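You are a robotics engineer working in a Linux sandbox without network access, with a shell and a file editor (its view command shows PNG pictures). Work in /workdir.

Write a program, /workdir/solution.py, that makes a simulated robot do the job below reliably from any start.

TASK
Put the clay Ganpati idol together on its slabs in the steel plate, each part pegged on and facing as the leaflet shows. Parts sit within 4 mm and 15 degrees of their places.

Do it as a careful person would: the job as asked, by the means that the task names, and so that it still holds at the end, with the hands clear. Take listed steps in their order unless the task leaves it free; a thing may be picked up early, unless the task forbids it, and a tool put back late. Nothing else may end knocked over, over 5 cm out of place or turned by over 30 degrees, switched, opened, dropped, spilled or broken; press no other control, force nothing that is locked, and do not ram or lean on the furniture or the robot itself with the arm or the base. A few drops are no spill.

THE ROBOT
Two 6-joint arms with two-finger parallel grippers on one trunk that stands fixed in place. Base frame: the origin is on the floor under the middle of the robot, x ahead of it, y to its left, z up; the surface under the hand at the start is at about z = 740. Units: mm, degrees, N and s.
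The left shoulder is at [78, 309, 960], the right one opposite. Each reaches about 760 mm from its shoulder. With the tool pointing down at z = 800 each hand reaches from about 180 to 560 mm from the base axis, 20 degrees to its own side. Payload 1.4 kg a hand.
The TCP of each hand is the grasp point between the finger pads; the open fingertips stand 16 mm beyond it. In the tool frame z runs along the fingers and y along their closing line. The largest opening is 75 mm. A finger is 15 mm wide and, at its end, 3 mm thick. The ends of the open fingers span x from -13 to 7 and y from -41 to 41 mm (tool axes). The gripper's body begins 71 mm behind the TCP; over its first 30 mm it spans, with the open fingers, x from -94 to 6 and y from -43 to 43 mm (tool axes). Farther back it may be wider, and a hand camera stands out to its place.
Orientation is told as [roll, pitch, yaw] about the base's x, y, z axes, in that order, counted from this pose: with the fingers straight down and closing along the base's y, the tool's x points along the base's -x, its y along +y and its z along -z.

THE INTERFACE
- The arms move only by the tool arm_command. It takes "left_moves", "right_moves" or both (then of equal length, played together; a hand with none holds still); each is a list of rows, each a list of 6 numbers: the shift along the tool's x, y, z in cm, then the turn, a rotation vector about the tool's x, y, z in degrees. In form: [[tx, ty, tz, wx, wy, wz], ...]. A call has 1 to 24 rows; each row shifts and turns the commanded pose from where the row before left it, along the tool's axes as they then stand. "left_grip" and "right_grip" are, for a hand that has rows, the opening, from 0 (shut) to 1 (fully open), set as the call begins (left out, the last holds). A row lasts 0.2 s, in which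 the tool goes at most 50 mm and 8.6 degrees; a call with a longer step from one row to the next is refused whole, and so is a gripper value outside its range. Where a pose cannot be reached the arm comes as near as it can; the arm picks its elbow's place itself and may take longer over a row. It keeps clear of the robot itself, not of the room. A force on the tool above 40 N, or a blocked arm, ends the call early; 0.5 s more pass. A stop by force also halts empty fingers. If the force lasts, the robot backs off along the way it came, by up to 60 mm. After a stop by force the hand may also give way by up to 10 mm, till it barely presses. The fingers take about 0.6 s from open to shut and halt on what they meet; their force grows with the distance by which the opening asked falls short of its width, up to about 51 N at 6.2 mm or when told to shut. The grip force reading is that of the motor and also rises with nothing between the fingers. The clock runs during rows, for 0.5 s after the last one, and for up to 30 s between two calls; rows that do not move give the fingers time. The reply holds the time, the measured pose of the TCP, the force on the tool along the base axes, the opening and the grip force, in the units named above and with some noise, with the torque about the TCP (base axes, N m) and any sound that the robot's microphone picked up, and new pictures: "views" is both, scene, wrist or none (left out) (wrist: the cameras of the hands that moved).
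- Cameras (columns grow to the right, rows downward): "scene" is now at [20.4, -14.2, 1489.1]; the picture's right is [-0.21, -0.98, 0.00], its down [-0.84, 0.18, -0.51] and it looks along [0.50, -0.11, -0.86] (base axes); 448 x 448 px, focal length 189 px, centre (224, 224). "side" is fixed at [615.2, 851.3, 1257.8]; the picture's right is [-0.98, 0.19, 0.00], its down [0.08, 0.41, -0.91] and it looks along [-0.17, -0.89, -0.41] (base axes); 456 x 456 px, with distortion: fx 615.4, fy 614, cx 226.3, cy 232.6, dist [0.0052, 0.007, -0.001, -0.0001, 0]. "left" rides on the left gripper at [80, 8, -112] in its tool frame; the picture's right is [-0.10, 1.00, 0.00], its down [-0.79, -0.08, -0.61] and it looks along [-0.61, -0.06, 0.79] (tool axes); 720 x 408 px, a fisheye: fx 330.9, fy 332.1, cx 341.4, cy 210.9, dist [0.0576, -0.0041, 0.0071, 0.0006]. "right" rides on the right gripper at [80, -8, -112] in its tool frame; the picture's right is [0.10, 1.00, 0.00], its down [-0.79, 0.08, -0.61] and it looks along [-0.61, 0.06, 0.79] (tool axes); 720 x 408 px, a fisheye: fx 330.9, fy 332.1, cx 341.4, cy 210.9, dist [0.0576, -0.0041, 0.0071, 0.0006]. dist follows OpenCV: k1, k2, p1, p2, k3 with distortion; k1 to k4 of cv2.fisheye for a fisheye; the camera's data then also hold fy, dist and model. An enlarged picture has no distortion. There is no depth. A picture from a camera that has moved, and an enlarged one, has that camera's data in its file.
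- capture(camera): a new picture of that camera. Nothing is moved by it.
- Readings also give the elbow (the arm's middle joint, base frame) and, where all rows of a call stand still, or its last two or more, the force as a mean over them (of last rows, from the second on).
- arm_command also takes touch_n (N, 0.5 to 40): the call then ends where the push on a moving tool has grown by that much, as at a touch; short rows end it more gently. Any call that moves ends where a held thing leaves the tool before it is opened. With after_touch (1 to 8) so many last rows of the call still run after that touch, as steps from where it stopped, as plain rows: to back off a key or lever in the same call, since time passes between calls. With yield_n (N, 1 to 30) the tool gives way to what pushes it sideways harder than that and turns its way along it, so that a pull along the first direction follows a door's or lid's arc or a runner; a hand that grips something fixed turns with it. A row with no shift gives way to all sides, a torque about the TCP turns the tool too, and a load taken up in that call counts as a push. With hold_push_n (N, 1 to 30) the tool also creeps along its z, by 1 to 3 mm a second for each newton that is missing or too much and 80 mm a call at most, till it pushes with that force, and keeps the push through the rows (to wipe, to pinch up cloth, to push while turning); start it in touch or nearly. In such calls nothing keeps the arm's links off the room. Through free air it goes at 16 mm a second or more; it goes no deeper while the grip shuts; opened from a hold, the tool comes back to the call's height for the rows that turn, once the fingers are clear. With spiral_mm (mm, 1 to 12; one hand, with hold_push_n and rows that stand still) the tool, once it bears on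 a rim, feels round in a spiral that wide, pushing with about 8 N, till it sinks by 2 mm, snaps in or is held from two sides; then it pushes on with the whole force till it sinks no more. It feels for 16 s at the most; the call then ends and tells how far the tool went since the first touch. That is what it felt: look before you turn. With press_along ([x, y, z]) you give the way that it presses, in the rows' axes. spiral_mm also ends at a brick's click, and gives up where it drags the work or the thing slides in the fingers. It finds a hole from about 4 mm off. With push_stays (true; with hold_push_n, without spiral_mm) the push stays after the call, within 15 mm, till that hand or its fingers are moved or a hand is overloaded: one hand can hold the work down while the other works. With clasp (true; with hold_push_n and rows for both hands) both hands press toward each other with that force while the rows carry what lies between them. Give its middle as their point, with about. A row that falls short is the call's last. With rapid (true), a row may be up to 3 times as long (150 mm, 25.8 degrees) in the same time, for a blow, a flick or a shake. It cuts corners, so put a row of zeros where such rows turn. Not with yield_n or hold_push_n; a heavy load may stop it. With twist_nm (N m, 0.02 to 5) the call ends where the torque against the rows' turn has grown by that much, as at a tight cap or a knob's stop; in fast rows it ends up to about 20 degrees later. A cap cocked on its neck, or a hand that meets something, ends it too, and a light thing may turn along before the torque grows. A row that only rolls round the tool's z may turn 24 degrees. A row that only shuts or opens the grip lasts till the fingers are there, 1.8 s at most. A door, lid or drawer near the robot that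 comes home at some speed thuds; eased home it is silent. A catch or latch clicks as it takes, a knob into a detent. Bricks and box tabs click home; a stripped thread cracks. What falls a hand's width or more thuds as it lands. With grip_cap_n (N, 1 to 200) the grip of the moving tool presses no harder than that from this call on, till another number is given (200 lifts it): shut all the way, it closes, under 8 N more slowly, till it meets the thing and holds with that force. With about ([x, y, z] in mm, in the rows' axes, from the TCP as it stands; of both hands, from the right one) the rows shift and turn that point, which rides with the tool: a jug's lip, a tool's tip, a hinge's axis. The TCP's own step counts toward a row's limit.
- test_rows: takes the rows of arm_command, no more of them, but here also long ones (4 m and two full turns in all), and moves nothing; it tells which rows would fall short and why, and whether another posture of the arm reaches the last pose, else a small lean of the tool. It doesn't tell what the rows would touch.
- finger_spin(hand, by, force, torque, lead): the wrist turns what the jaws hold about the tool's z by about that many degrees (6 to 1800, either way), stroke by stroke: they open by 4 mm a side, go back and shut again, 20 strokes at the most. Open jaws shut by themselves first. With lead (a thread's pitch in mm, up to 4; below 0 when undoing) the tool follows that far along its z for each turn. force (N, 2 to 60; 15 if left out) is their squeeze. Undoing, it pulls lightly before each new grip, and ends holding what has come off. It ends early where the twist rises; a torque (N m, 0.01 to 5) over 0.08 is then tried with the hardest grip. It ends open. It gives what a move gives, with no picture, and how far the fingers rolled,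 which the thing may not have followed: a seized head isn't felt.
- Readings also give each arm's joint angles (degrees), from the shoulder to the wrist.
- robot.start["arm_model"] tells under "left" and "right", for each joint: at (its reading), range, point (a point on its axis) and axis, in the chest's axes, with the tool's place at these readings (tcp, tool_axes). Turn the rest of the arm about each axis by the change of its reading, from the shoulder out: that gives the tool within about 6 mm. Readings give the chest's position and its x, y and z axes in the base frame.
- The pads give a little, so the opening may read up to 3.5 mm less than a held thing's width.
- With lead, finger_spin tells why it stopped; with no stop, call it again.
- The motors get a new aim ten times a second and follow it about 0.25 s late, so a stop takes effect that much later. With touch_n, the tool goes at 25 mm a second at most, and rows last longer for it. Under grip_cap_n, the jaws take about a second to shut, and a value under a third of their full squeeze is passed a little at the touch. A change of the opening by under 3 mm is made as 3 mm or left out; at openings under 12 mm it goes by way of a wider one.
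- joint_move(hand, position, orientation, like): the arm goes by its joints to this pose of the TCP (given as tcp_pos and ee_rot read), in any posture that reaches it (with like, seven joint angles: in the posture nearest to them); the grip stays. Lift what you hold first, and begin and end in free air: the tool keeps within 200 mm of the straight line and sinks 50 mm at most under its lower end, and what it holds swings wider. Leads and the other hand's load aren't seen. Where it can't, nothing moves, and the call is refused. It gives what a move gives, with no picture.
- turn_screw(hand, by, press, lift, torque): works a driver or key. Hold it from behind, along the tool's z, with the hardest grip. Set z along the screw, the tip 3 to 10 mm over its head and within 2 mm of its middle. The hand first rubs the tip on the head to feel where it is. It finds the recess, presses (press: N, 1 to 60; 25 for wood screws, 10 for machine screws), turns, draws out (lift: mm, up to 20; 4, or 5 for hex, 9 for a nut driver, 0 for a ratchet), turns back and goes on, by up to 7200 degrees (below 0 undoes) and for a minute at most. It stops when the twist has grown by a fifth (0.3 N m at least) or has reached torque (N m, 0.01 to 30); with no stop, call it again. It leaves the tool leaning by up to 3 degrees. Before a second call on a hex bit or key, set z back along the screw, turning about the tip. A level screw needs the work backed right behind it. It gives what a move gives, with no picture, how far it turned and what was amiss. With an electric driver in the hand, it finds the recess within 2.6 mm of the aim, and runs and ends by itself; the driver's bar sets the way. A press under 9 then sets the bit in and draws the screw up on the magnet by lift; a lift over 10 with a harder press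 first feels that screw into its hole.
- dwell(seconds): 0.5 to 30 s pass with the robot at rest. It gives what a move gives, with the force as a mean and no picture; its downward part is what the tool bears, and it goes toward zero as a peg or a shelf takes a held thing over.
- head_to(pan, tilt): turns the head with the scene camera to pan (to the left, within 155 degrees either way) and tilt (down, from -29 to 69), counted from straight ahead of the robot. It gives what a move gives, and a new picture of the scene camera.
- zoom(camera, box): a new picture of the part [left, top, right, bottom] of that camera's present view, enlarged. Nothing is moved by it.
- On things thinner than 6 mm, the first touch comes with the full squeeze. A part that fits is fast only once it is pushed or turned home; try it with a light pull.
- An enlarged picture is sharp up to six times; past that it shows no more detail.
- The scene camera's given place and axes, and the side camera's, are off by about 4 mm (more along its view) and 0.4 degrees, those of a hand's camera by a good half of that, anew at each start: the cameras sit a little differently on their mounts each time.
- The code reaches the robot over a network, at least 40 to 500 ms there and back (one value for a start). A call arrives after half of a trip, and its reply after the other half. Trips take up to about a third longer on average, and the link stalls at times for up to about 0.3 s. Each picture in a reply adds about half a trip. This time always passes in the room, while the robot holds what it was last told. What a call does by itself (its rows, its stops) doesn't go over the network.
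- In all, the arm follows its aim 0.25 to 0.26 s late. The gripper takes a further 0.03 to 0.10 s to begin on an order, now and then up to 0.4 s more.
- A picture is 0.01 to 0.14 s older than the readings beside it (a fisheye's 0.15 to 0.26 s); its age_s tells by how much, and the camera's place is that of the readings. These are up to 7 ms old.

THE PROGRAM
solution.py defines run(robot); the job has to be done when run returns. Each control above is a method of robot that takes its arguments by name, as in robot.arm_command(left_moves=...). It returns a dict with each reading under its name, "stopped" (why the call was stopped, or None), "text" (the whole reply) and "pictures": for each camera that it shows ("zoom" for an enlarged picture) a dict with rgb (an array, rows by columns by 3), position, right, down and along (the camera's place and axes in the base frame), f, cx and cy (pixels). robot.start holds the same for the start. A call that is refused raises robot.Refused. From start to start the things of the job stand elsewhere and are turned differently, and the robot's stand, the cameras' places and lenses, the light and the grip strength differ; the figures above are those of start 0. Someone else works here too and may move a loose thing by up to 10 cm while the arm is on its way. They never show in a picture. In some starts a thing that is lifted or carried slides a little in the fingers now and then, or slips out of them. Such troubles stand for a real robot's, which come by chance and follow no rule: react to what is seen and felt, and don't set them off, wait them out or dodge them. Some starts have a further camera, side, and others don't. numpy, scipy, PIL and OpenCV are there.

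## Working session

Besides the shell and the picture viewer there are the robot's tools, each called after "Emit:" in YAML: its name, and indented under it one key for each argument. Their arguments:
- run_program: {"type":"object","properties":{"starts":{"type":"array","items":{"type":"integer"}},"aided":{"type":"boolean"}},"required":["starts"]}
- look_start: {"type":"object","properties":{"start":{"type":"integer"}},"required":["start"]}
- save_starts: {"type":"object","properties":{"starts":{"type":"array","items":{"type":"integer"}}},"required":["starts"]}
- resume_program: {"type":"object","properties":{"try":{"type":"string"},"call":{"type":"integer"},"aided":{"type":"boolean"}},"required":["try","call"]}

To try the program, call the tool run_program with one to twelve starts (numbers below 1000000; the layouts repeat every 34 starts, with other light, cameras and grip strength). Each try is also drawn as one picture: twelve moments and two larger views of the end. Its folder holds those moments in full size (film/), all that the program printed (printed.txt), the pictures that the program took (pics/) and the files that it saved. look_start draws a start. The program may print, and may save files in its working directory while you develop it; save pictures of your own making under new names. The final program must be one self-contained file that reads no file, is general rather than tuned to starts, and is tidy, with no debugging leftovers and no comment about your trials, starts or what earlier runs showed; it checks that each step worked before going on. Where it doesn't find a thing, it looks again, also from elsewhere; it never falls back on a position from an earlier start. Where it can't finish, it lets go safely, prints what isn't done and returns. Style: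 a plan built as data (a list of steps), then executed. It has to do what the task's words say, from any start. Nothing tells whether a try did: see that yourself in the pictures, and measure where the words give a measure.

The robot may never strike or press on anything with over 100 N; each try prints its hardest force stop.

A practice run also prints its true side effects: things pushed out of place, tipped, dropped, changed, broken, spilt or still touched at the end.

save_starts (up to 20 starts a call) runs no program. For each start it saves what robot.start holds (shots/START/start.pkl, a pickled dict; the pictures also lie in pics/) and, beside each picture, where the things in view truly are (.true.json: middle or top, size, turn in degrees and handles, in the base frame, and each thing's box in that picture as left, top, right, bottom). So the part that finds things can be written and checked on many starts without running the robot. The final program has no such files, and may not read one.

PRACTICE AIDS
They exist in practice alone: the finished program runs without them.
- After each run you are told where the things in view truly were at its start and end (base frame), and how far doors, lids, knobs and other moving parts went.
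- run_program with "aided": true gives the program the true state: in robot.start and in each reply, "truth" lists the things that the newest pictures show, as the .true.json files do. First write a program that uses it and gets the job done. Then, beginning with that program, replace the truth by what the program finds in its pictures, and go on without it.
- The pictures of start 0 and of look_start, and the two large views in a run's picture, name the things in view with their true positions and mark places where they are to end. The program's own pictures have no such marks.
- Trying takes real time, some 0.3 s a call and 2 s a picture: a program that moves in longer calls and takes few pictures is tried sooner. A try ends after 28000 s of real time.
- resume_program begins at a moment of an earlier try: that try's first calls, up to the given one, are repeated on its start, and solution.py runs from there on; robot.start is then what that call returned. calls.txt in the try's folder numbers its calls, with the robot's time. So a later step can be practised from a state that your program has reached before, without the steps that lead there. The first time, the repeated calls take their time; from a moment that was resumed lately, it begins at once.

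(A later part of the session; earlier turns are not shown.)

```bash
cd /workdir; ls; wc -l src/*
```

```text
build.py
dev
pics
runs
shots
solution.py
src
start0
tmp
   104 src/10_geometry.py
   111 src/20_kinematics.py
    84 src/30_camera.py
   159 src/40_solids.py
   127 src/42_shapes.py
    66 src/43_parts.py
    69 src/44_outlines.py
   174 src/46_fit.py
   146 src/48_survey.py
   122 src/49_recognise.py
    86 src/50_pegs.py
   168 src/52_room.py
   117 src/54_grasps.py
   184 src/60_arm.py
   128 src/62_routes.py
   252 src/99_weights.py
  2097 total
```

```bash
cd /workdir; cat src/10_geometry.py src/20_kinematics.py src/30_camera.py
```

```text
import base64
import copy
import functools
import itertools
import lzma
import re
from dataclasses import dataclass, field

import cv2
import numpy as np
from scipy import ndimage, sparse
from scipy.optimize import least_squares, linear_sum_assignment
from scipy.spatial import cKDTree
from scipy.spatial.distance import cdist
from scipy.spatial.transform import Rotation
from scipy.special import expit

HANDS = ('left', 'right')
OTHER = {'left': 'right', 'right': 'left'}
SIDE = {'left': 1, 'right': -1}
X, Y, Z = np.eye(3)
TABLE = 740.0
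RANDOM = np.random.default_rng(0)


class Trouble(Exception):
    """A step did not work out; the message tells what was seen or felt."""


# ======================================================================== geometry

def norm(v):
    return np.sqrt(np.einsum('...i,...i', v, v))


def unit(v):
    v = np.asarray(v, float)
    return v / (norm(v)[..., None] + 1e-12)


def turn(vector):
    """Rotation matrices from rotation vectors in degrees."""
    vector = np.radians(vector)
    return Rotation.from_rotvec(vector.reshape(-1, 3)).as_matrix().reshape(vector.shape + (3,))


def rot(axis, degrees):
    return turn(unit(axis) * np.asarray(degrees, float)[..., None])


def rotvec(R):
    return np.degrees(Rotation.from_matrix(R.reshape(-1, 3, 3)).as_rotvec()).reshape(R.shape[:-1])


def angle(a, b):
    return np.degrees(np.arccos(np.clip(np.einsum('...i,...i', unit(a), unit(b)), -1, 1)))


def pose(R=np.eye(3), p=(0, 0, 0)):
    R, p = np.asarray(R, float), np.asarray(p, float)
    T = np.zeros(np.broadcast_shapes(R.shape[:-2], p.shape[:-1]) + (4, 4))
    T[..., :3, :3], T[..., :3, 3], T[..., 3, 3] = R, p, 1
    return T


def inv(T):
    R = np.swapaxes(T[..., :3, :3], -1, -2)
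    return pose(R, -(R @ T[..., :3, 3:])[..., 0])


def apply(T, points):
    """Points (3,) or (n, 3) carried by one pose or by a stack of poses."""
    points = np.asarray(points, float)
    if points.ndim == 1:
        return T[..., :3, :3] @ points + T[..., :3, 3]
    return points @ np.swapaxes(T[..., :3, :3], -1, -2) + T[..., None, :3, 3]


def shifted(T, by):
    return pose(T[..., :3, :3], T[..., :3, 3] + np.asarray(by, float))


def nudge(x):
    """The pose of a small turn x[:3] (degrees) and a shift x[3:]."""
    return pose(turn(x[..., :3]), x[..., 3:6])


def frame(z, x):
    """Axes with the given z, and with x as near to the given one as that allows."""
    z = unit(z)
    y = unit(np.cross(z, x))
    return np.stack([np.cross(y, z), y, np.broadcast_to(z, y.shape)], -1)


def bearing(azimuth, elevation):
    a, e = np.broadcast_arrays(np.radians(azimuth), np.radians(elevation))
    return np.stack([np.cos(e) * np.cos(a), np.cos(e) * np.sin(a), np.sin(e)], -1)


def between(A, B, share):
    """Poses on the straight way from A to B."""
    share = np.asarray(share, float)[..., None]
    return pose(A[:3, :3] @ turn(rotvec(A[:3, :3].T @ B[:3, :3]) * share), A[:3, 3] + (B[:3, 3] - A[:3, 3]) * share)

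# ======================================================================== kinematics

SHOULDER = {'left': np.array([60.0, 300.0, 960.0]), 'right': np.array([60.0, -300.0, 960.0])}
JOINTS = ((2, (0, 0, 0)), (1, (20, 0, 0)), (1, (0, 0, 264)), (1, (245, 0, 60)), (2, (74, 0, 0)), (0, (0, 0, 0)))
LIMITS = np.array([[-148, 148], [-88, 118], [2, 175], [-88, 88], [-88, 88], [-118, 118.0]])
FLANGE = pose([[0, 0, 1], [0, 1, 0], [-1, 0, 0]], (166.3, 0, -44))
DOWN = np.diag([-1.0, 1.0, -1.0])
LINK_MASSES = ((1, (0, 0, 132), 1.5), (2, (130, 0, 50), 1.0), (3, (50, 0, 20), 0.45), (4, (10, 0, 0), 0.4),
               (5, (70, 0, 0), 0.7))
HOME_JOINTS = np.array([0, 11, 109, 60, 0, 0.0])


def link_frames(hand, q):
    """Frames of the six links and of the tool for joint angles (..., 6)."""
    q = np.radians(np.asarray(q, float) - [0, 0, 90, 0, 0, 0])
    T, frames = pose(p=SHOULDER[hand]), []
    for k, (axis, offset) in enumerate(JOINTS):
        J = pose(p=np.broadcast_to(offset, q.shape[:-1] + (3,)))
        i, j = (axis + 1) % 3, (axis + 2) % 3
        J[..., i, i] = J[..., j, j] = np.cos(q[..., k])
        J[..., j, i] = np.sin(q[..., k])
        J[..., i, j] = -J[..., j, i]
        T = T @ J
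        frames.append(T)
    return frames + [T @ FLANGE]


def fk(hand, q):
    return link_frames(hand, q)[-1]


def ik(hand, T):
    """Joint angles for tool poses (..., 4, 4), and how many degrees they keep from the nearest limit."""
    R, p = T[..., :3, :3], T[..., :3, 3]
    w = p - 166.3 * R[..., 2] - 44 * R[..., 0] - SHOULDER[hand]
    q1 = np.arctan2(w[..., 1], w[..., 0])
    M = R @ FLANGE[:3, :3].T
    c, s = np.cos(q1)[..., None], np.sin(q1)[..., None]
    n0, n1, n2 = c * M[..., 0, :] + s * M[..., 1, :], c * M[..., 1, :] - s * M[..., 0, :], M[..., 2, :]
    q5 = np.arcsin(np.clip(n1[..., 0], -1, 1))
    q6 = np.arctan2(-n1[..., 2], n1[..., 1])
    pitch = np.arctan2(-n2[..., 0], n0[..., 0])
    r = np.hypot(w[..., 0], w[..., 1]) - 20 - 74 * np.cos(pitch)
    h = w[..., 2] + 74 * np.sin(pitch)
    upper, fore = 264.0, np.hypot(245, 60)
    cos_bend = (r * r + h * h - upper ** 2 - fore ** 2) / (2 * upper * fore)
    bend = np.arccos(np.clip(cos_bend, -1, 1))
    q2 = np.arctan2(r, h) - np.arctan2(fore * np.sin(bend), upper + fore * np.cos(bend))
    q3 = bend + np.arctan2(60, 245)
    q4 = (pitch - q2 - q3 + 1.5 * np.pi) % (2 * np.pi) - np.pi
    q = np.degrees(np.stack([q1, q2, q3, q4, q5, q6], -1))
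    margin = np.minimum(q - LIMITS[:, 0], LIMITS[:, 1] - q).min(-1)
    stretch = np.where(cos_bend < 1, np.degrees(bend) - 12, -12 - 100 * (cos_bend - 1))
    return q, np.minimum(margin, stretch)


def sag(hand, q):
    """How far the links hang off their motors' angles under their own weight, in degrees."""
    frames = link_frames(hand, q)
    torque = np.zeros(np.shape(q))
    for link, centre, mass in LINK_MASSES:
        for j in range(link + 1):
            lever = apply(frames[link], centre) - frames[j][..., :3, 3]
            axis = frames[j][..., :3, JOINTS[j][0]]
            torque[..., j] += 0.00981 * mass * (lever[..., 0] * axis[..., 1] - lever[..., 1] * axis[..., 0])
    return (torque * [0, 0.059, 0.025, 0.40, 0.50, 0] + np.tanh(torque / 0.05) * [0, 0, 0, 0.10, 0.11, 0]
            + (q - HOME_JOINTS) * [0, 0.0037, 0.0052, 0.0039, 0.0022, 0] + [0, -0.56, 0.08, 0.23, 0, 0])


def backlash(lag):
    """How far the links trail their motors, from how far the motors trail their command."""
    return np.clip(lag, -0.4, 0.4) * [-0.38, -0.07, 0, 0, 0, 0] + np.tanh(lag / 0.05) * [0, 0, 0, 0, 0.03, -0.07]


def read_pose(reply, hand):
    R = Rotation.from_euler('xyz', reply[hand + '_ee_rot'], degrees=True).as_matrix() @ DOWN
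    return pose(R, reply[hand + '_tcp_pos'])


class ArmModel:
    """Where an arm truly is. Its errors: six joint zeros, a shift of the shoulder, the seat of the camera."""
    SPREAD = np.array([0.5, 0.35, 0.4, 2.4, 2.0, 2.5, 1.3, 1.3, 1.3, 0.12, 0.12, 0.12, 1.3, 1.3, 3.4])

    def __init__(self, hand, nominal_mount):
        self.hand, self.nominal_mount = hand, nominal_mount
        self.set(np.zeros(15))

    def set(self, errors):
        self.errors, self.zeros = errors, errors[:6]
        home = fk(self.hand, [HOME_JOINTS, HOME_JOINTS + self.zeros])[:, :3, 3]
        self.shift = errors[6:9] + home[0] - home[1] + [0, 1.1 * SIDE[self.hand], 1.5]
        self.mount = self.nominal_mount @ nudge(errors[9:])

    def links(self, q):
        return [shifted(T, self.shift) for T in link_frames(self.hand, q)]

    def tool(self, q):
        """The tool's pose at true joint angles."""
        return shifted(fk(self.hand, q), self.shift)

    def motors(self, q):
        """What the motors read at true joint angles."""
        return q - self.zeros - sag(self.hand, q - self.zeros)

    def solve(self, T):
        """True joint angles for true tool poses, and the margin that the motors then keep from their limits."""
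        q, margin = ik(self.hand, shifted(T, -self.shift))
        motors = q - self.zeros
        limit = np.minimum(motors - LIMITS[:, 0], LIMITS[:, 1] - motors).min(-1)
        return q, np.minimum(np.minimum(limit, motors[..., 2] - 26), margin + 2)

# ======================================================================== cameras

class View:
    """One picture with its camera. T takes the camera's axes (right, down, along) to the base frame.

    A picture from a gripper also tells its hand, and the grippers' bodies that stood in it."""

    def __init__(self, rgb, T, f, c, fisheye=None):
        self.rgb, self.T, self.f, self.c, self.fisheye = rgb, T, np.broadcast_to(f, 2), np.asarray(c), fisheye
        self.hand, self.hidden_by = None, []

    @classmethod
    def of(cls, picture):
        U, _, Vt = np.linalg.svd(np.stack([picture['right'], picture['down'], picture['along']], 1))
        return cls(picture['rgb'], pose(U @ Vt, picture['position']), [picture['f'], picture.get('fy', picture['f'])],
                   [picture['cx'], picture['cy']], picture['dist'] if picture.get('model') == 'fisheye' else None)

    @property
    def eye(self):
        return self.T[:3, 3]

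    def maps(self):
        band = 16 * max(10, 16000 // self.rgb.shape[1])
        tops = range(0, len(self.rgb), band)
        maps = np.concatenate([clay_maps(self.rgb[max(top - 48, 0):top + band + 48])[min(top, 48):][:band] for top in tops])
        maps *= self.rgb.any(2, keepdims=True)
        return np.ascontiguousarray(maps[..., 0]), np.ascontiguousarray(maps[..., 1:])

    @property
    def clay(self):
        return self.maps[0]

    @property
    def edges(self):
        return self.maps[1]

    def at(self, T):
        """The same picture with its camera's pose told in another frame."""
        view = copy.copy(self)
        view.T = T
        return view

    def pixels(self, P):
        """Pixels of points given in the camera's axes."""
        if self.fisheye is None:
            return P[..., :2] / np.maximum(P[..., 2:], 1.0) * self.f + self.c
        r = np.hypot(P[..., 0], P[..., 1]) + 1e-9
        a = np.arctan2(r, P[..., 2])
        bent = a * np.polyval([*self.fisheye[::-1], 1], a * a)
        return P[..., :2] * (bent / r)[..., None] * self.f + self.c

    def project(self, points):
        return self.pixels((np.asarray(points, float) - self.eye) @ self.T[:3, :3])

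    def rays(self, uv):
        m = (np.asarray(uv, float) - self.c) / self.f
        return unit(np.concatenate([m, np.ones_like(m[..., :1])], -1)) @ self.T[:3, :3].T

    def on_level(self, uv, z):
        d = self.rays(uv)
        return self.eye + d * ((z - self.eye[2]) / d[..., 2:])

    def scale(self, point):
        """Pixels to the millimetre at a point."""
        return self.f[0] / norm(np.asarray(point, float) - self.eye)

    def shows(self, uv, border=2):
        return ((uv > border) & (uv < np.array(self.rgb.shape[1::-1]) - border)).all(-1)

    def repaint(self, other, image=None):
        """Another view's picture, or a map laid over that, as this camera sees it from the same place."""
        mine, its = (np.array([[v.f[0], 0, v.c[0] - 0.5], [0, v.f[1], v.c[1] - 0.5], [0, 0, 1]]) for v in (self, other))
        return cv2.warpPerspective(other.rgb if image is None else image,
                                   mine @ self.T[:3, :3].T @ other.T[:3, :3] @ np.linalg.inv(its), self.rgb.shape[1::-1])

    def facing(self, centre, radius, scale):
        """The picture as a camera at the same place would take it that looks straight at a point."""
        half = int(radius * scale)
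        view = View(np.zeros((2 * half, 2 * half, 3), np.uint8), pose(frame(centre - self.eye, self.T[:3, 0]), self.eye),
                    scale * norm(centre - self.eye), (half, half))
        view.hand, view.hidden_by = self.hand, self.hidden_by
        view.rgb = view.repaint(self, cv2.GaussianBlur(self.rgb, (0, 0), max(0.3, 0.35 * self.f[0] / view.f[0])))
        return view
```

```bash
cd /workdir; cat src/40_solids.py src/42_shapes.py src/43_parts.py
```

```text
# ======================================================================== solids, told by their distance from points p

def egg(p, centre, radii):
    q = (p - centre) / radii + 1e-6
    return norm(q) * (norm(q) - 1) / norm(q / radii)


def limb(p, *joints):
    """A chain of rounded cones through joints (x, y, z, radius)."""
    gaps = []
    for a, b in zip(np.array(joints, float), np.array(joints[1:], float)):
        along = b - a
        share = np.clip((p - a[:3]) @ along[:3] / (along[:3] @ along[:3]), 0, 1)
        gaps.append(norm(p - a[:3] - share[..., None] * along[:3]) - a[3] - share * along[3])
    return np.min(gaps, 0)


def rounded(edge, *gaps):
    """What lies within all of the given faces, which stand square to each other, with rounded edges."""
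    q = np.stack(np.broadcast_arrays(*gaps), -1) + edge
    return norm(np.maximum(q, 0)) + np.minimum(q.max(-1), 0) - edge


def block(p, centre, half, edge=0.0):
    return rounded(edge, *np.moveaxis(abs(p - centre) - half, -1, 0))


def outline(u, v, corners):
    """Distance in a plane from a polygon."""
    q, gaps, inside = np.stack([u, v], -1), [], False
    for a, b in zip(np.array(corners, float), np.roll(corners, -1, 0).astype(float)):
        along = b - a
        share = np.clip((q - a) @ along / (along @ along), 0, 1)
        gaps.append(norm(q - a - share[..., None] * along))
        inside = inside ^ (((a[1] > v) != (b[1] > v)) & (u < a[0] + along[0] * (v - a[1]) / (along[1] + 1e-9)))
    return np.where(inside, -1, 1) * np.min(gaps, 0)


def lathe(p, *profile):
    """A solid turned about z, from its (radius, z) profile."""
    return outline(np.hypot(p[..., 0], p[..., 1]), p[..., 2], [*profile, (-50, profile[-1][1]), (-50, profile[0][1])])


def blend(width, first, *others):
    for other in others:
        first = np.minimum(first, other) - np.maximum(width - abs(first - other), 0) ** 2 / (4 * width)
    return first


def trim(width, *gaps):
    return -blend(width, *(-gap for gap in gaps))


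def union(*gaps):
    return np.min(np.broadcast_arrays(*gaps), 0)


def mirror(p, axis):
    return np.where(axis > 0, abs(p), p)


class Solid:
    """A shape sampled on a grid between two corners, with points and normals on its skin."""

    def __init__(self, shape, low, high, step=1.0, margin=8):
        self.shape, self.step, self.low = shape, step, np.array(low, float) - margin
        grid = np.stack(np.meshgrid(*map(np.arange, self.low, np.add(high, margin + step), [step] * 3),
                                    indexing='ij'), -1)
        self.grid = np.array([shape(layer) for layer in grid], np.float32)
        self.last = np.array(self.grid.shape) - 1
        points = grid[abs(self.grid) < 0.52 * step]
        for _ in range(2):
            points = points - self.slope(points) * shape(points)[:, None]
        self.points, self.normals = points, self.slope(points)
        self.pairs = cKDTree(points).query_pairs(1.55 * step, output_type='ndarray').T
        self.centre = (points.min(0) + points.max(0)) / 2
        self.radius = norm(points - self.centre).max()

    def slope(self, p):
        return unit(np.stack([self.shape(p + 0.2 * axis) - self.shape(p - 0.2 * axis) for axis in np.eye(3)], -1))

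    def distance(self, p):
        cell = (p - self.low) / self.step
        within = np.clip(cell, 0, self.last)
        gap = ndimage.map_coordinates(self.grid, within.reshape(-1, 3).T, order=1).reshape(p.shape[:-1])
        return np.where(gap > 0, np.hypot(gap, norm(cell - within) * self.step), gap)

    def crossed(self, starts, ways, far, within):
        """Whether rays come nearer to the solid than within, from just past their starts up to a distance."""
        middle = np.einsum('ij,ij->i', self.centre - starts, ways)
        chord = (self.radius + within) ** 2 - norm(self.centre - starts) ** 2 + middle ** 2
        half = np.sqrt(np.maximum(chord, 0))
        at, end = np.maximum(middle - half, 1), np.minimum(middle + half, far)
        hit, going = np.zeros(len(starts), bool), np.flatnonzero(at < end)
        while len(going):
            cell = (starts[going] + at[going, None] * ways[going] - self.low) / self.step
            inner = np.clip(np.rint(cell), 0, self.last)
            gap = self.grid[tuple(inner.astype(int).T)]
            hit[going] = gap < within
            at[going] += np.maximum(np.maximum(gap, norm(cell - inner) * self.step) - within, 2 * self.step)
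            going = going[~hit[going] & (at[going] < end[going])]
        return hit

    def rim(self, eye, spacing):
        """Points and normals, about spacing apart, where the skin turns away from an eye and is not hidden by itself."""
        facing = np.einsum('ij,ij->i', self.normals, eye - self.points)
        a, b = self.pairs[:, (facing[self.pairs[0]] > 0) != (facing[self.pairs[1]] > 0)]
        share = (facing[a] / (facing[a] - facing[b]))[:, None]
        points = self.points[a] + share * (self.points[b] - self.points[a])
        normals = self.normals[a] + share * (self.normals[b] - self.normals[a])
        ways, ahead = unit(eye - points), unit(eye - self.centre)
        cells = np.rint((points - np.outer(points @ ahead, ahead)) / spacing) @ [1, 1009, 1000003]
        bulges = np.einsum('ij,ij->i', self.points[b] - self.points[a], ways) * (facing[b] - facing[a]) > 0
        chosen = np.flatnonzero(bulges)[np.unique(cells[bulges], return_index=True)[1]]
        points, normals, ways = points[chosen], unit(normals[chosen]), ways[chosen]
        seen = ~self.crossed(points + 0.4 * normals, ways, np.inf, -0.3 - self.step / 2)
        return points[seen], normals[seen]


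@dataclass(eq=False)
class Body:
    """A solid at a pose."""
    solid: Solid
    T: np.ndarray

    @property
    def centre(self):
        return apply(self.T, self.solid.centre)

    @property
    def radius(self):
        return self.solid.radius

    def distance(self, points):
        return self.solid.distance((points - self.T[:3, 3]) @ self.T[:3, :3])

    def looms(self, eye):
        """The angle from its middle within which it lies for an eye."""
        share = self.solid.radius / norm(self.centre - eye)
        return np.degrees(np.arcsin(share)) if share < 1 else 180

    def hides(self, points, eye, within=0.8):
        R, p = self.T[:3, :3], self.T[:3, 3]
        return self.solid.crossed((points - p) @ R, unit(eye - points) @ R, norm(eye - points) - 35, within)

    def rim(self, eye, others=(), spacing=1.5, view=None):
        """Its outline from an eye as far as the others leave it in view: points, and normals square to the sight."""
        points, normals = self.solid.rim(apply(inv(self.T), eye), spacing)
        points, normals = apply(self.T, points), normals @ self.T[:3, :3].T
        if view:
            seen = view.shows(view.project(points), 4)
            points, normals = points[seen], normals[seen]
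        for other in others:
            apart = angle(other.centre - eye, self.centre - eye)
            if other is not self and apart < self.looms(eye) + other.looms(eye):
                seen = ~other.hides(points, eye)
                points, normals = points[seen], normals[seen]
        ways = unit(eye - points)
        return points, unit(normals - ways * np.einsum('ij,ij->i', normals, ways)[:, None])
# ======================================================================== the parts' shapes, upright and facing -y

def peg(p, foot, radius=2.5, height=11):
    return lathe(p - foot, (radius, -4), (radius, height - 3.5), (0.4 * radius, height))


def belly(p):
    clay = trim(3, egg(p, (0, 0, -8.5), (27.7, 27.8, 28.1)), p[..., 2] - 15.0, -28 - p[..., 2])
    return union(clay, peg(p, (0, 0, 16.2), 2.5, 11.3))


def chest(p):
    p = mirror(p, X)
    body = blend(4, egg(p, (0, -0.7, -9.2), (28.5, 22.0, 26.8)), limb(p, (0, 1.0, -3.0, 14.6), (34, 1.5, -1.3, 13.0)))
    clay = trim(3, body, p[..., 0] - 40.7, p[..., 2] - 8.9, -21 - p[..., 2])
    return union(clay, peg(p, (32.2, 1.5, 10.3)), peg(p, (0, -0.5, 10.3)))


def right_leg(p):
    thigh = limb(p, (-4.8, 21.7, -4.9, 12.7), (-18.7, -13.1, -4.8, 14.2))
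    shin = limb(p, (-15.9, -13.8, -5.7, 12.8), (11.9, -23.9, -8.2, 9.2))
    foot = limb(p, (17.3, -24.9, -9.1, 8.1), (25.4, -29.4, -5.3, 6.7), (29.8, -30.4, -1.9, 2.9))
    clay = trim(3, blend(2, thigh, shin, foot), p[..., 2] - 7.1, -17 - p[..., 2])
    return union(clay, peg(p, (-14.2, -0.1, 6.0)))


def left_leg(p):
    return right_leg(p * [-1, 1, 1])


def blessing_arm(p):
    upper = limb(p, (-2.0, 11.0, -15.6, 9.8), (5.5, 21.4, 14.3, 10.3))
    fore = limb(p, (-0.9, 7.1, -16.2, 9.9), (0.9, -18.6, -16.7, 9.1))
    palm = egg(p, (1.2, -25.9, -9.8), (9.2, 4.8, 12.6))
    fingers = block(p, (1.0, -27.6, 0.0), (8.5, 2.4, 8.5), 2)
    return trim(2, blend(2, upper, fore, palm, fingers), p[..., 0] - 11.3, -24 - p[..., 2])


def open_arm(p):
    upper = limb(p, (4.5, 19.2, -15.3, 9.8), (-3.1, 29.8, 14.2, 10.3))
    fore = limb(p, (3.5, 16.0, -15.9, 10.2), (1.7, -10.6, -16.6, 9.0))
    palm = trim(2, egg(p, (1.4, -29.3, -16.9), (11.4, 13.9, 9.2)), p[..., 2] + 15.2)
    clay = trim(2, blend(2, upper, fore, palm), -9.0 - p[..., 0], -24 - p[..., 2])
    return union(clay, peg(p, (1.5, -30.7, -15.7), 1.8, 10.5))


def bolster(p):
    p = mirror(p, X)
    roll = blend(2, limb(p, (0, 0, -1.0, 11.6), (11.7, 0, -1.0, 12.2)), egg(p, (23.7, 0, -0.8), (1.8, 2, 2)))
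    return trim(2, roll, -21 / 2 - p[..., 2])


def ear(p):
    root = limb(p, (-13.2, 0, -22, 7.8), (-13.8, 0, 6.0, 6.8))
    flap = rounded(2, egg(p * [1, 0, 1], (2.7, 0, 0.3), (19.2, 20, 21.8)), abs(p[..., 1]) - 2.5)
    return trim(2, blend(2, root, flap), -22 - p[..., 2])


def head(p):
    p = mirror(p, X)
    skull = blend(3, egg(p, (0, 2.1, -8.2), (22.6, 23.9, 25.9)), egg(p, (8.7, -8.2, 3.1), (9.5, 10.0, 9.5)))
    clay = trim(3, skull, -19.4 - p[..., 1], p[..., 2] - 15.0, -27 - p[..., 2])
    tusk = limb(p, (12.9, -11.7, -17.2, 3.7), (16.6, -24.3, -20.3, 1.8))
    mark = block(p, (0, -17.5, 5.1), (0.9, 2.2, 3.6))
    side = np.maximum(p[..., 0], abs(p[..., 2] + 10.9))
    socket = outline(side, p[..., 1], [(-9, -25), (2.7, -25), (2.7, -19), (6, -15), (6, -12), (-9, -12)])
    return union(np.maximum(clay, -socket), tusk, mark, peg(p, (0, 2.1, 14.9)))


def trunk(p):
    nose = limb(p, (0.1, -7.4, 1.4, 9.7), (-0.1, -13.7, -15.4, 8.5), (1.0, -17.1, -28.9, 7.5),
                (5.8, -19.1, -40.7, 6.4), (15.9, -20.1, -44.8, 5.3), (23.3, -20.0, -38.9, 4.3))
    x, y, z = np.moveaxis(p @ rot(X, -20), -1, 0)
    square_peg = outline(np.maximum(abs(x), abs(z)), y, [(-9, -3), (2.6, -3), (2.6, 12.6), (1, 15.5), (-9, 15.5)])
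    return union(trim(2, nose, p[..., 1]), square_peg)


def crown(p):
    return lathe(p, (21.6, -22), (21.8, -12.9), (17.7, -11), (18.2, -5.2), (13.3, -2), (13.6, 2.5), (8.0, 7.5),
                 (7.6, 11.0), (3.1, 15.2), (1.1, 21.3))


def modak(p):
    return lathe(p, (13 / 2, -11), (9.5, -7.8), (9.6, -1.7), (6.2, 4.4), (1.2, 10.8))


def mouse(p):
    body = egg(p, (4.6, 0.7, -2.3), (14.2, 9.2, 10.6))
    snout = limb(p, (-7.7, 0.7, 2.9, 6.6), (-18.3, 0.7, 3.8, 2.2))
    ears = egg(mirror(p - (0, 0.7, 0), Y), (-6.6, 4.8, 8.8), (1.1, 2.7, 3.1))
    tail = limb(p, (16.7, 0.8, -6.3, 2), (20.2, -2.5, -7.4, 1.4), (16.4, -7.1, -7.2, 1.3), (8.8, -8.7, -7.3, 1.5))
    return trim(1, union(blend(3, body, snout), ears, tail), -19 / 2 - p[..., 2])


def halo(p):
    p = mirror(p, X)
    disc = rounded(3, np.hypot(p[..., 0], p[..., 2] - 27.6) - 52.1, abs(p[..., 1] - 0.4) - 5.1)
    stem = outline(p[..., 0], p[..., 2], [(-30, -79), (23.8, -79), (24.0, -58.6), (17.2, -15), (-30, -15)])
    return blend(3, disc, rounded(3, stem, abs(p[..., 1]) - 7.6))


def slabs(p):
    """The two slabs with their pegs; z counts from the table."""
    half = mirror(p, X)
    x, y, z = np.moveaxis(half, -1, 0)
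    upper = rounded(7.6, rounded(20.2, x - 85.7, abs(y - 7.4) - 60.8), abs(z - 19) - 8)
    lower = rounded(6.6, rounded(20.3, x - 100.2, abs(y + 5.0) - 85.1), abs(z - 8.1) - 6.7)
    return union(upper, lower, peg(half, (56.4, 43.7, 27.0)), peg(half, (13.1, 53.7, 27.3)), peg(half, (0, 10.4, 27.4)),
                 peg(half, (52.4, -25.9, 27.6)), peg(p, (40.4, -72.3, 12.4)))


# ======================================================================== the gripper's shapes, in the tool's axes

def finger(p):
    """A finger whose pad lies at y = 0."""
    x, y, z = np.moveaxis(p, -1, 0)
    side = outline(x, z, [(7.0, 16.0), (-4.0, 16.0), (-47.0, -29.0), (-66.0, -44.0), (-85, -50), (-94, -53), (-94, -62),
                          (7.0, -62)])
    back = outline(y, z, [(0, 16), (3.0, 16), (6.5, -8), (22.0, -52), (22.0, -62), (0, -62)])
    return rounded(0.3, side, back)


def wrist(p):
    """The gripper's body with its camera."""
    motor = rounded(3, np.hypot(p[..., 0] + 44, p[..., 1]) - 29, abs(p[..., 2] + 135) - 52)
    return union(block(p, (-44, 0, -74), (50, 44, 12), 2), motor, block(p, (-80, 0, -97), (12, 20, 12), 2),
                 limb(p, (-20, 0, -123, 5), (88, 0, -123, 5)), block(p, (88, 0, -122), (17, 22, 17), 5))
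# ======================================================================== the kinds of parts, and their places

@dataclass(frozen=True)
class Kind:
    """A shape within two corners, the place where it takes its peg, and the turns about z that leave it alike."""
    shape: object
    low: tuple
    high: tuple
    hole: tuple
    alike: int = 1
    way_in: tuple = (0, 0, -1)

    def solid(self):
        return Solid(self.shape, self.low, self.high, float(np.clip(norm(np.subtract(self.high, self.low)) / 140, 0.6, 1.3)))


ROUND = 24
SLABS = Kind(slabs, (-101, -91, 0), (101, 81, 40), (0, 0, 0))
BOLSTER = Kind(bolster, (-26, -13, -11), (26, 13, 12), (0, 0, -10.5), 2)
BELLY = Kind(belly, (-28, -28, -28), (28, 28, 28), (0, 0, -28), ROUND)
RIGHT_LEG = Kind(right_leg, (-34, -35, -17), (34, 35, 18), (-14.6, -13, -17))
LEFT_LEG = Kind(left_leg, (-34, -35, -17), (34, 35, 18), (14.6, -13, -17))
CHEST = Kind(chest, (-41, -23, -21), (41, 22, 22), (0, -0.5, -21))
BLESSING_ARM = Kind(blessing_arm, (-13, -32, -24), (12, 32, 25), (1.2, -2.8, -24))
OPEN_ARM = Kind(open_arm, (-10, -44, -24), (15, 41, 25), (1.35, 5, -24))
HEAD = Kind(head, (-23, -27, -27), (23, 27, 27), (0, 2.1, -27))
TRUNK = Kind(trunk, (-10, -26, -51), (28, 16, 12), (0, 0, 0), way_in=tuple(bearing(90, -20)))
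EAR = Kind(ear, (-22, -8, -22), (23, 8, 23), (-13.6, 0, -22))
CROWN = Kind(crown, (-22, -22, -22), (22, 22, 22), (0, 0, -22), ROUND)
MOUSE = Kind(mouse, (-21, -11, -10), (22, 11, 12), (2.3, 0.6, -9.5))
MODAK = Kind(modak, (-10, -10, -11), (10, 10, 11), (0, 0, -11), ROUND)
HALO = Kind(halo, (-53, -8, -79), (53, 8, 80), (0, 0, -79))
FINGER = Kind(finger, (-95, 0, -63), (8, 23, 17), (0, 0, 0))
WRIST = Kind(wrist, (-96, -45, -190), (106, 45, -60), (0, 0, 0))


@dataclass(frozen=True)
class Step:
    """A part goes on a peg of another: the peg's foot in that one's axes, its length, and the part's turn on it."""
    name: str
    kind: Kind
    on: str
    peg: tuple
    length: float
    yaw: float = 0.0


PLAN = [
    Step('right bolster', BOLSTER, 'slabs', (-56.4, 43.7, 27.0), 11.0),
    Step('left bolster', BOLSTER, 'slabs', (56.4, 43.7, 27.0), 11.0),
    Step('belly', BELLY, 'slabs', (0, 10.4, 27.0), 11.4),
    Step('right leg', RIGHT_LEG, 'slabs', (-52.4, -25.9, 27.0), 11.6),
    Step('left leg', LEFT_LEG, 'slabs', (52.4, -25.9, 27.0), 11.6),
    Step('chest', CHEST, 'belly', (0, 0, 15.0), 12.5),
    Step('blessing arm', BLESSING_ARM, 'right leg', (-14.2, -0.1, 7.1), 10.0),
    Step('open-handed arm', OPEN_ARM, 'left leg', (14.2, -0.1, 7.1), 10.0),
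    Step('head', HEAD, 'chest', (0, -0.5, 8.9), 12.4),
    Step('trunk', TRUNK, 'head', (0, -19.4, -10.9), 15.5),
    Step('right ear', EAR, 'chest', (-32.2, 1.5, 8.9), 12.4, 180),
    Step('left ear', EAR, 'chest', (32.2, 1.5, 8.9), 12.4),
    Step('crown', CROWN, 'head', (0, 2.1, 15.0), 11.0),
    Step('mouse', MOUSE, 'slabs', (40.4, -72.3, 14.8), 8.6),
    Step('modak', MODAK, 'open-handed arm', (1.5, -30.7, -15.2), 10.0),
    Step('halo', HALO, 'slabs', (0, 53.7, 27.0), 11.3),
]
```

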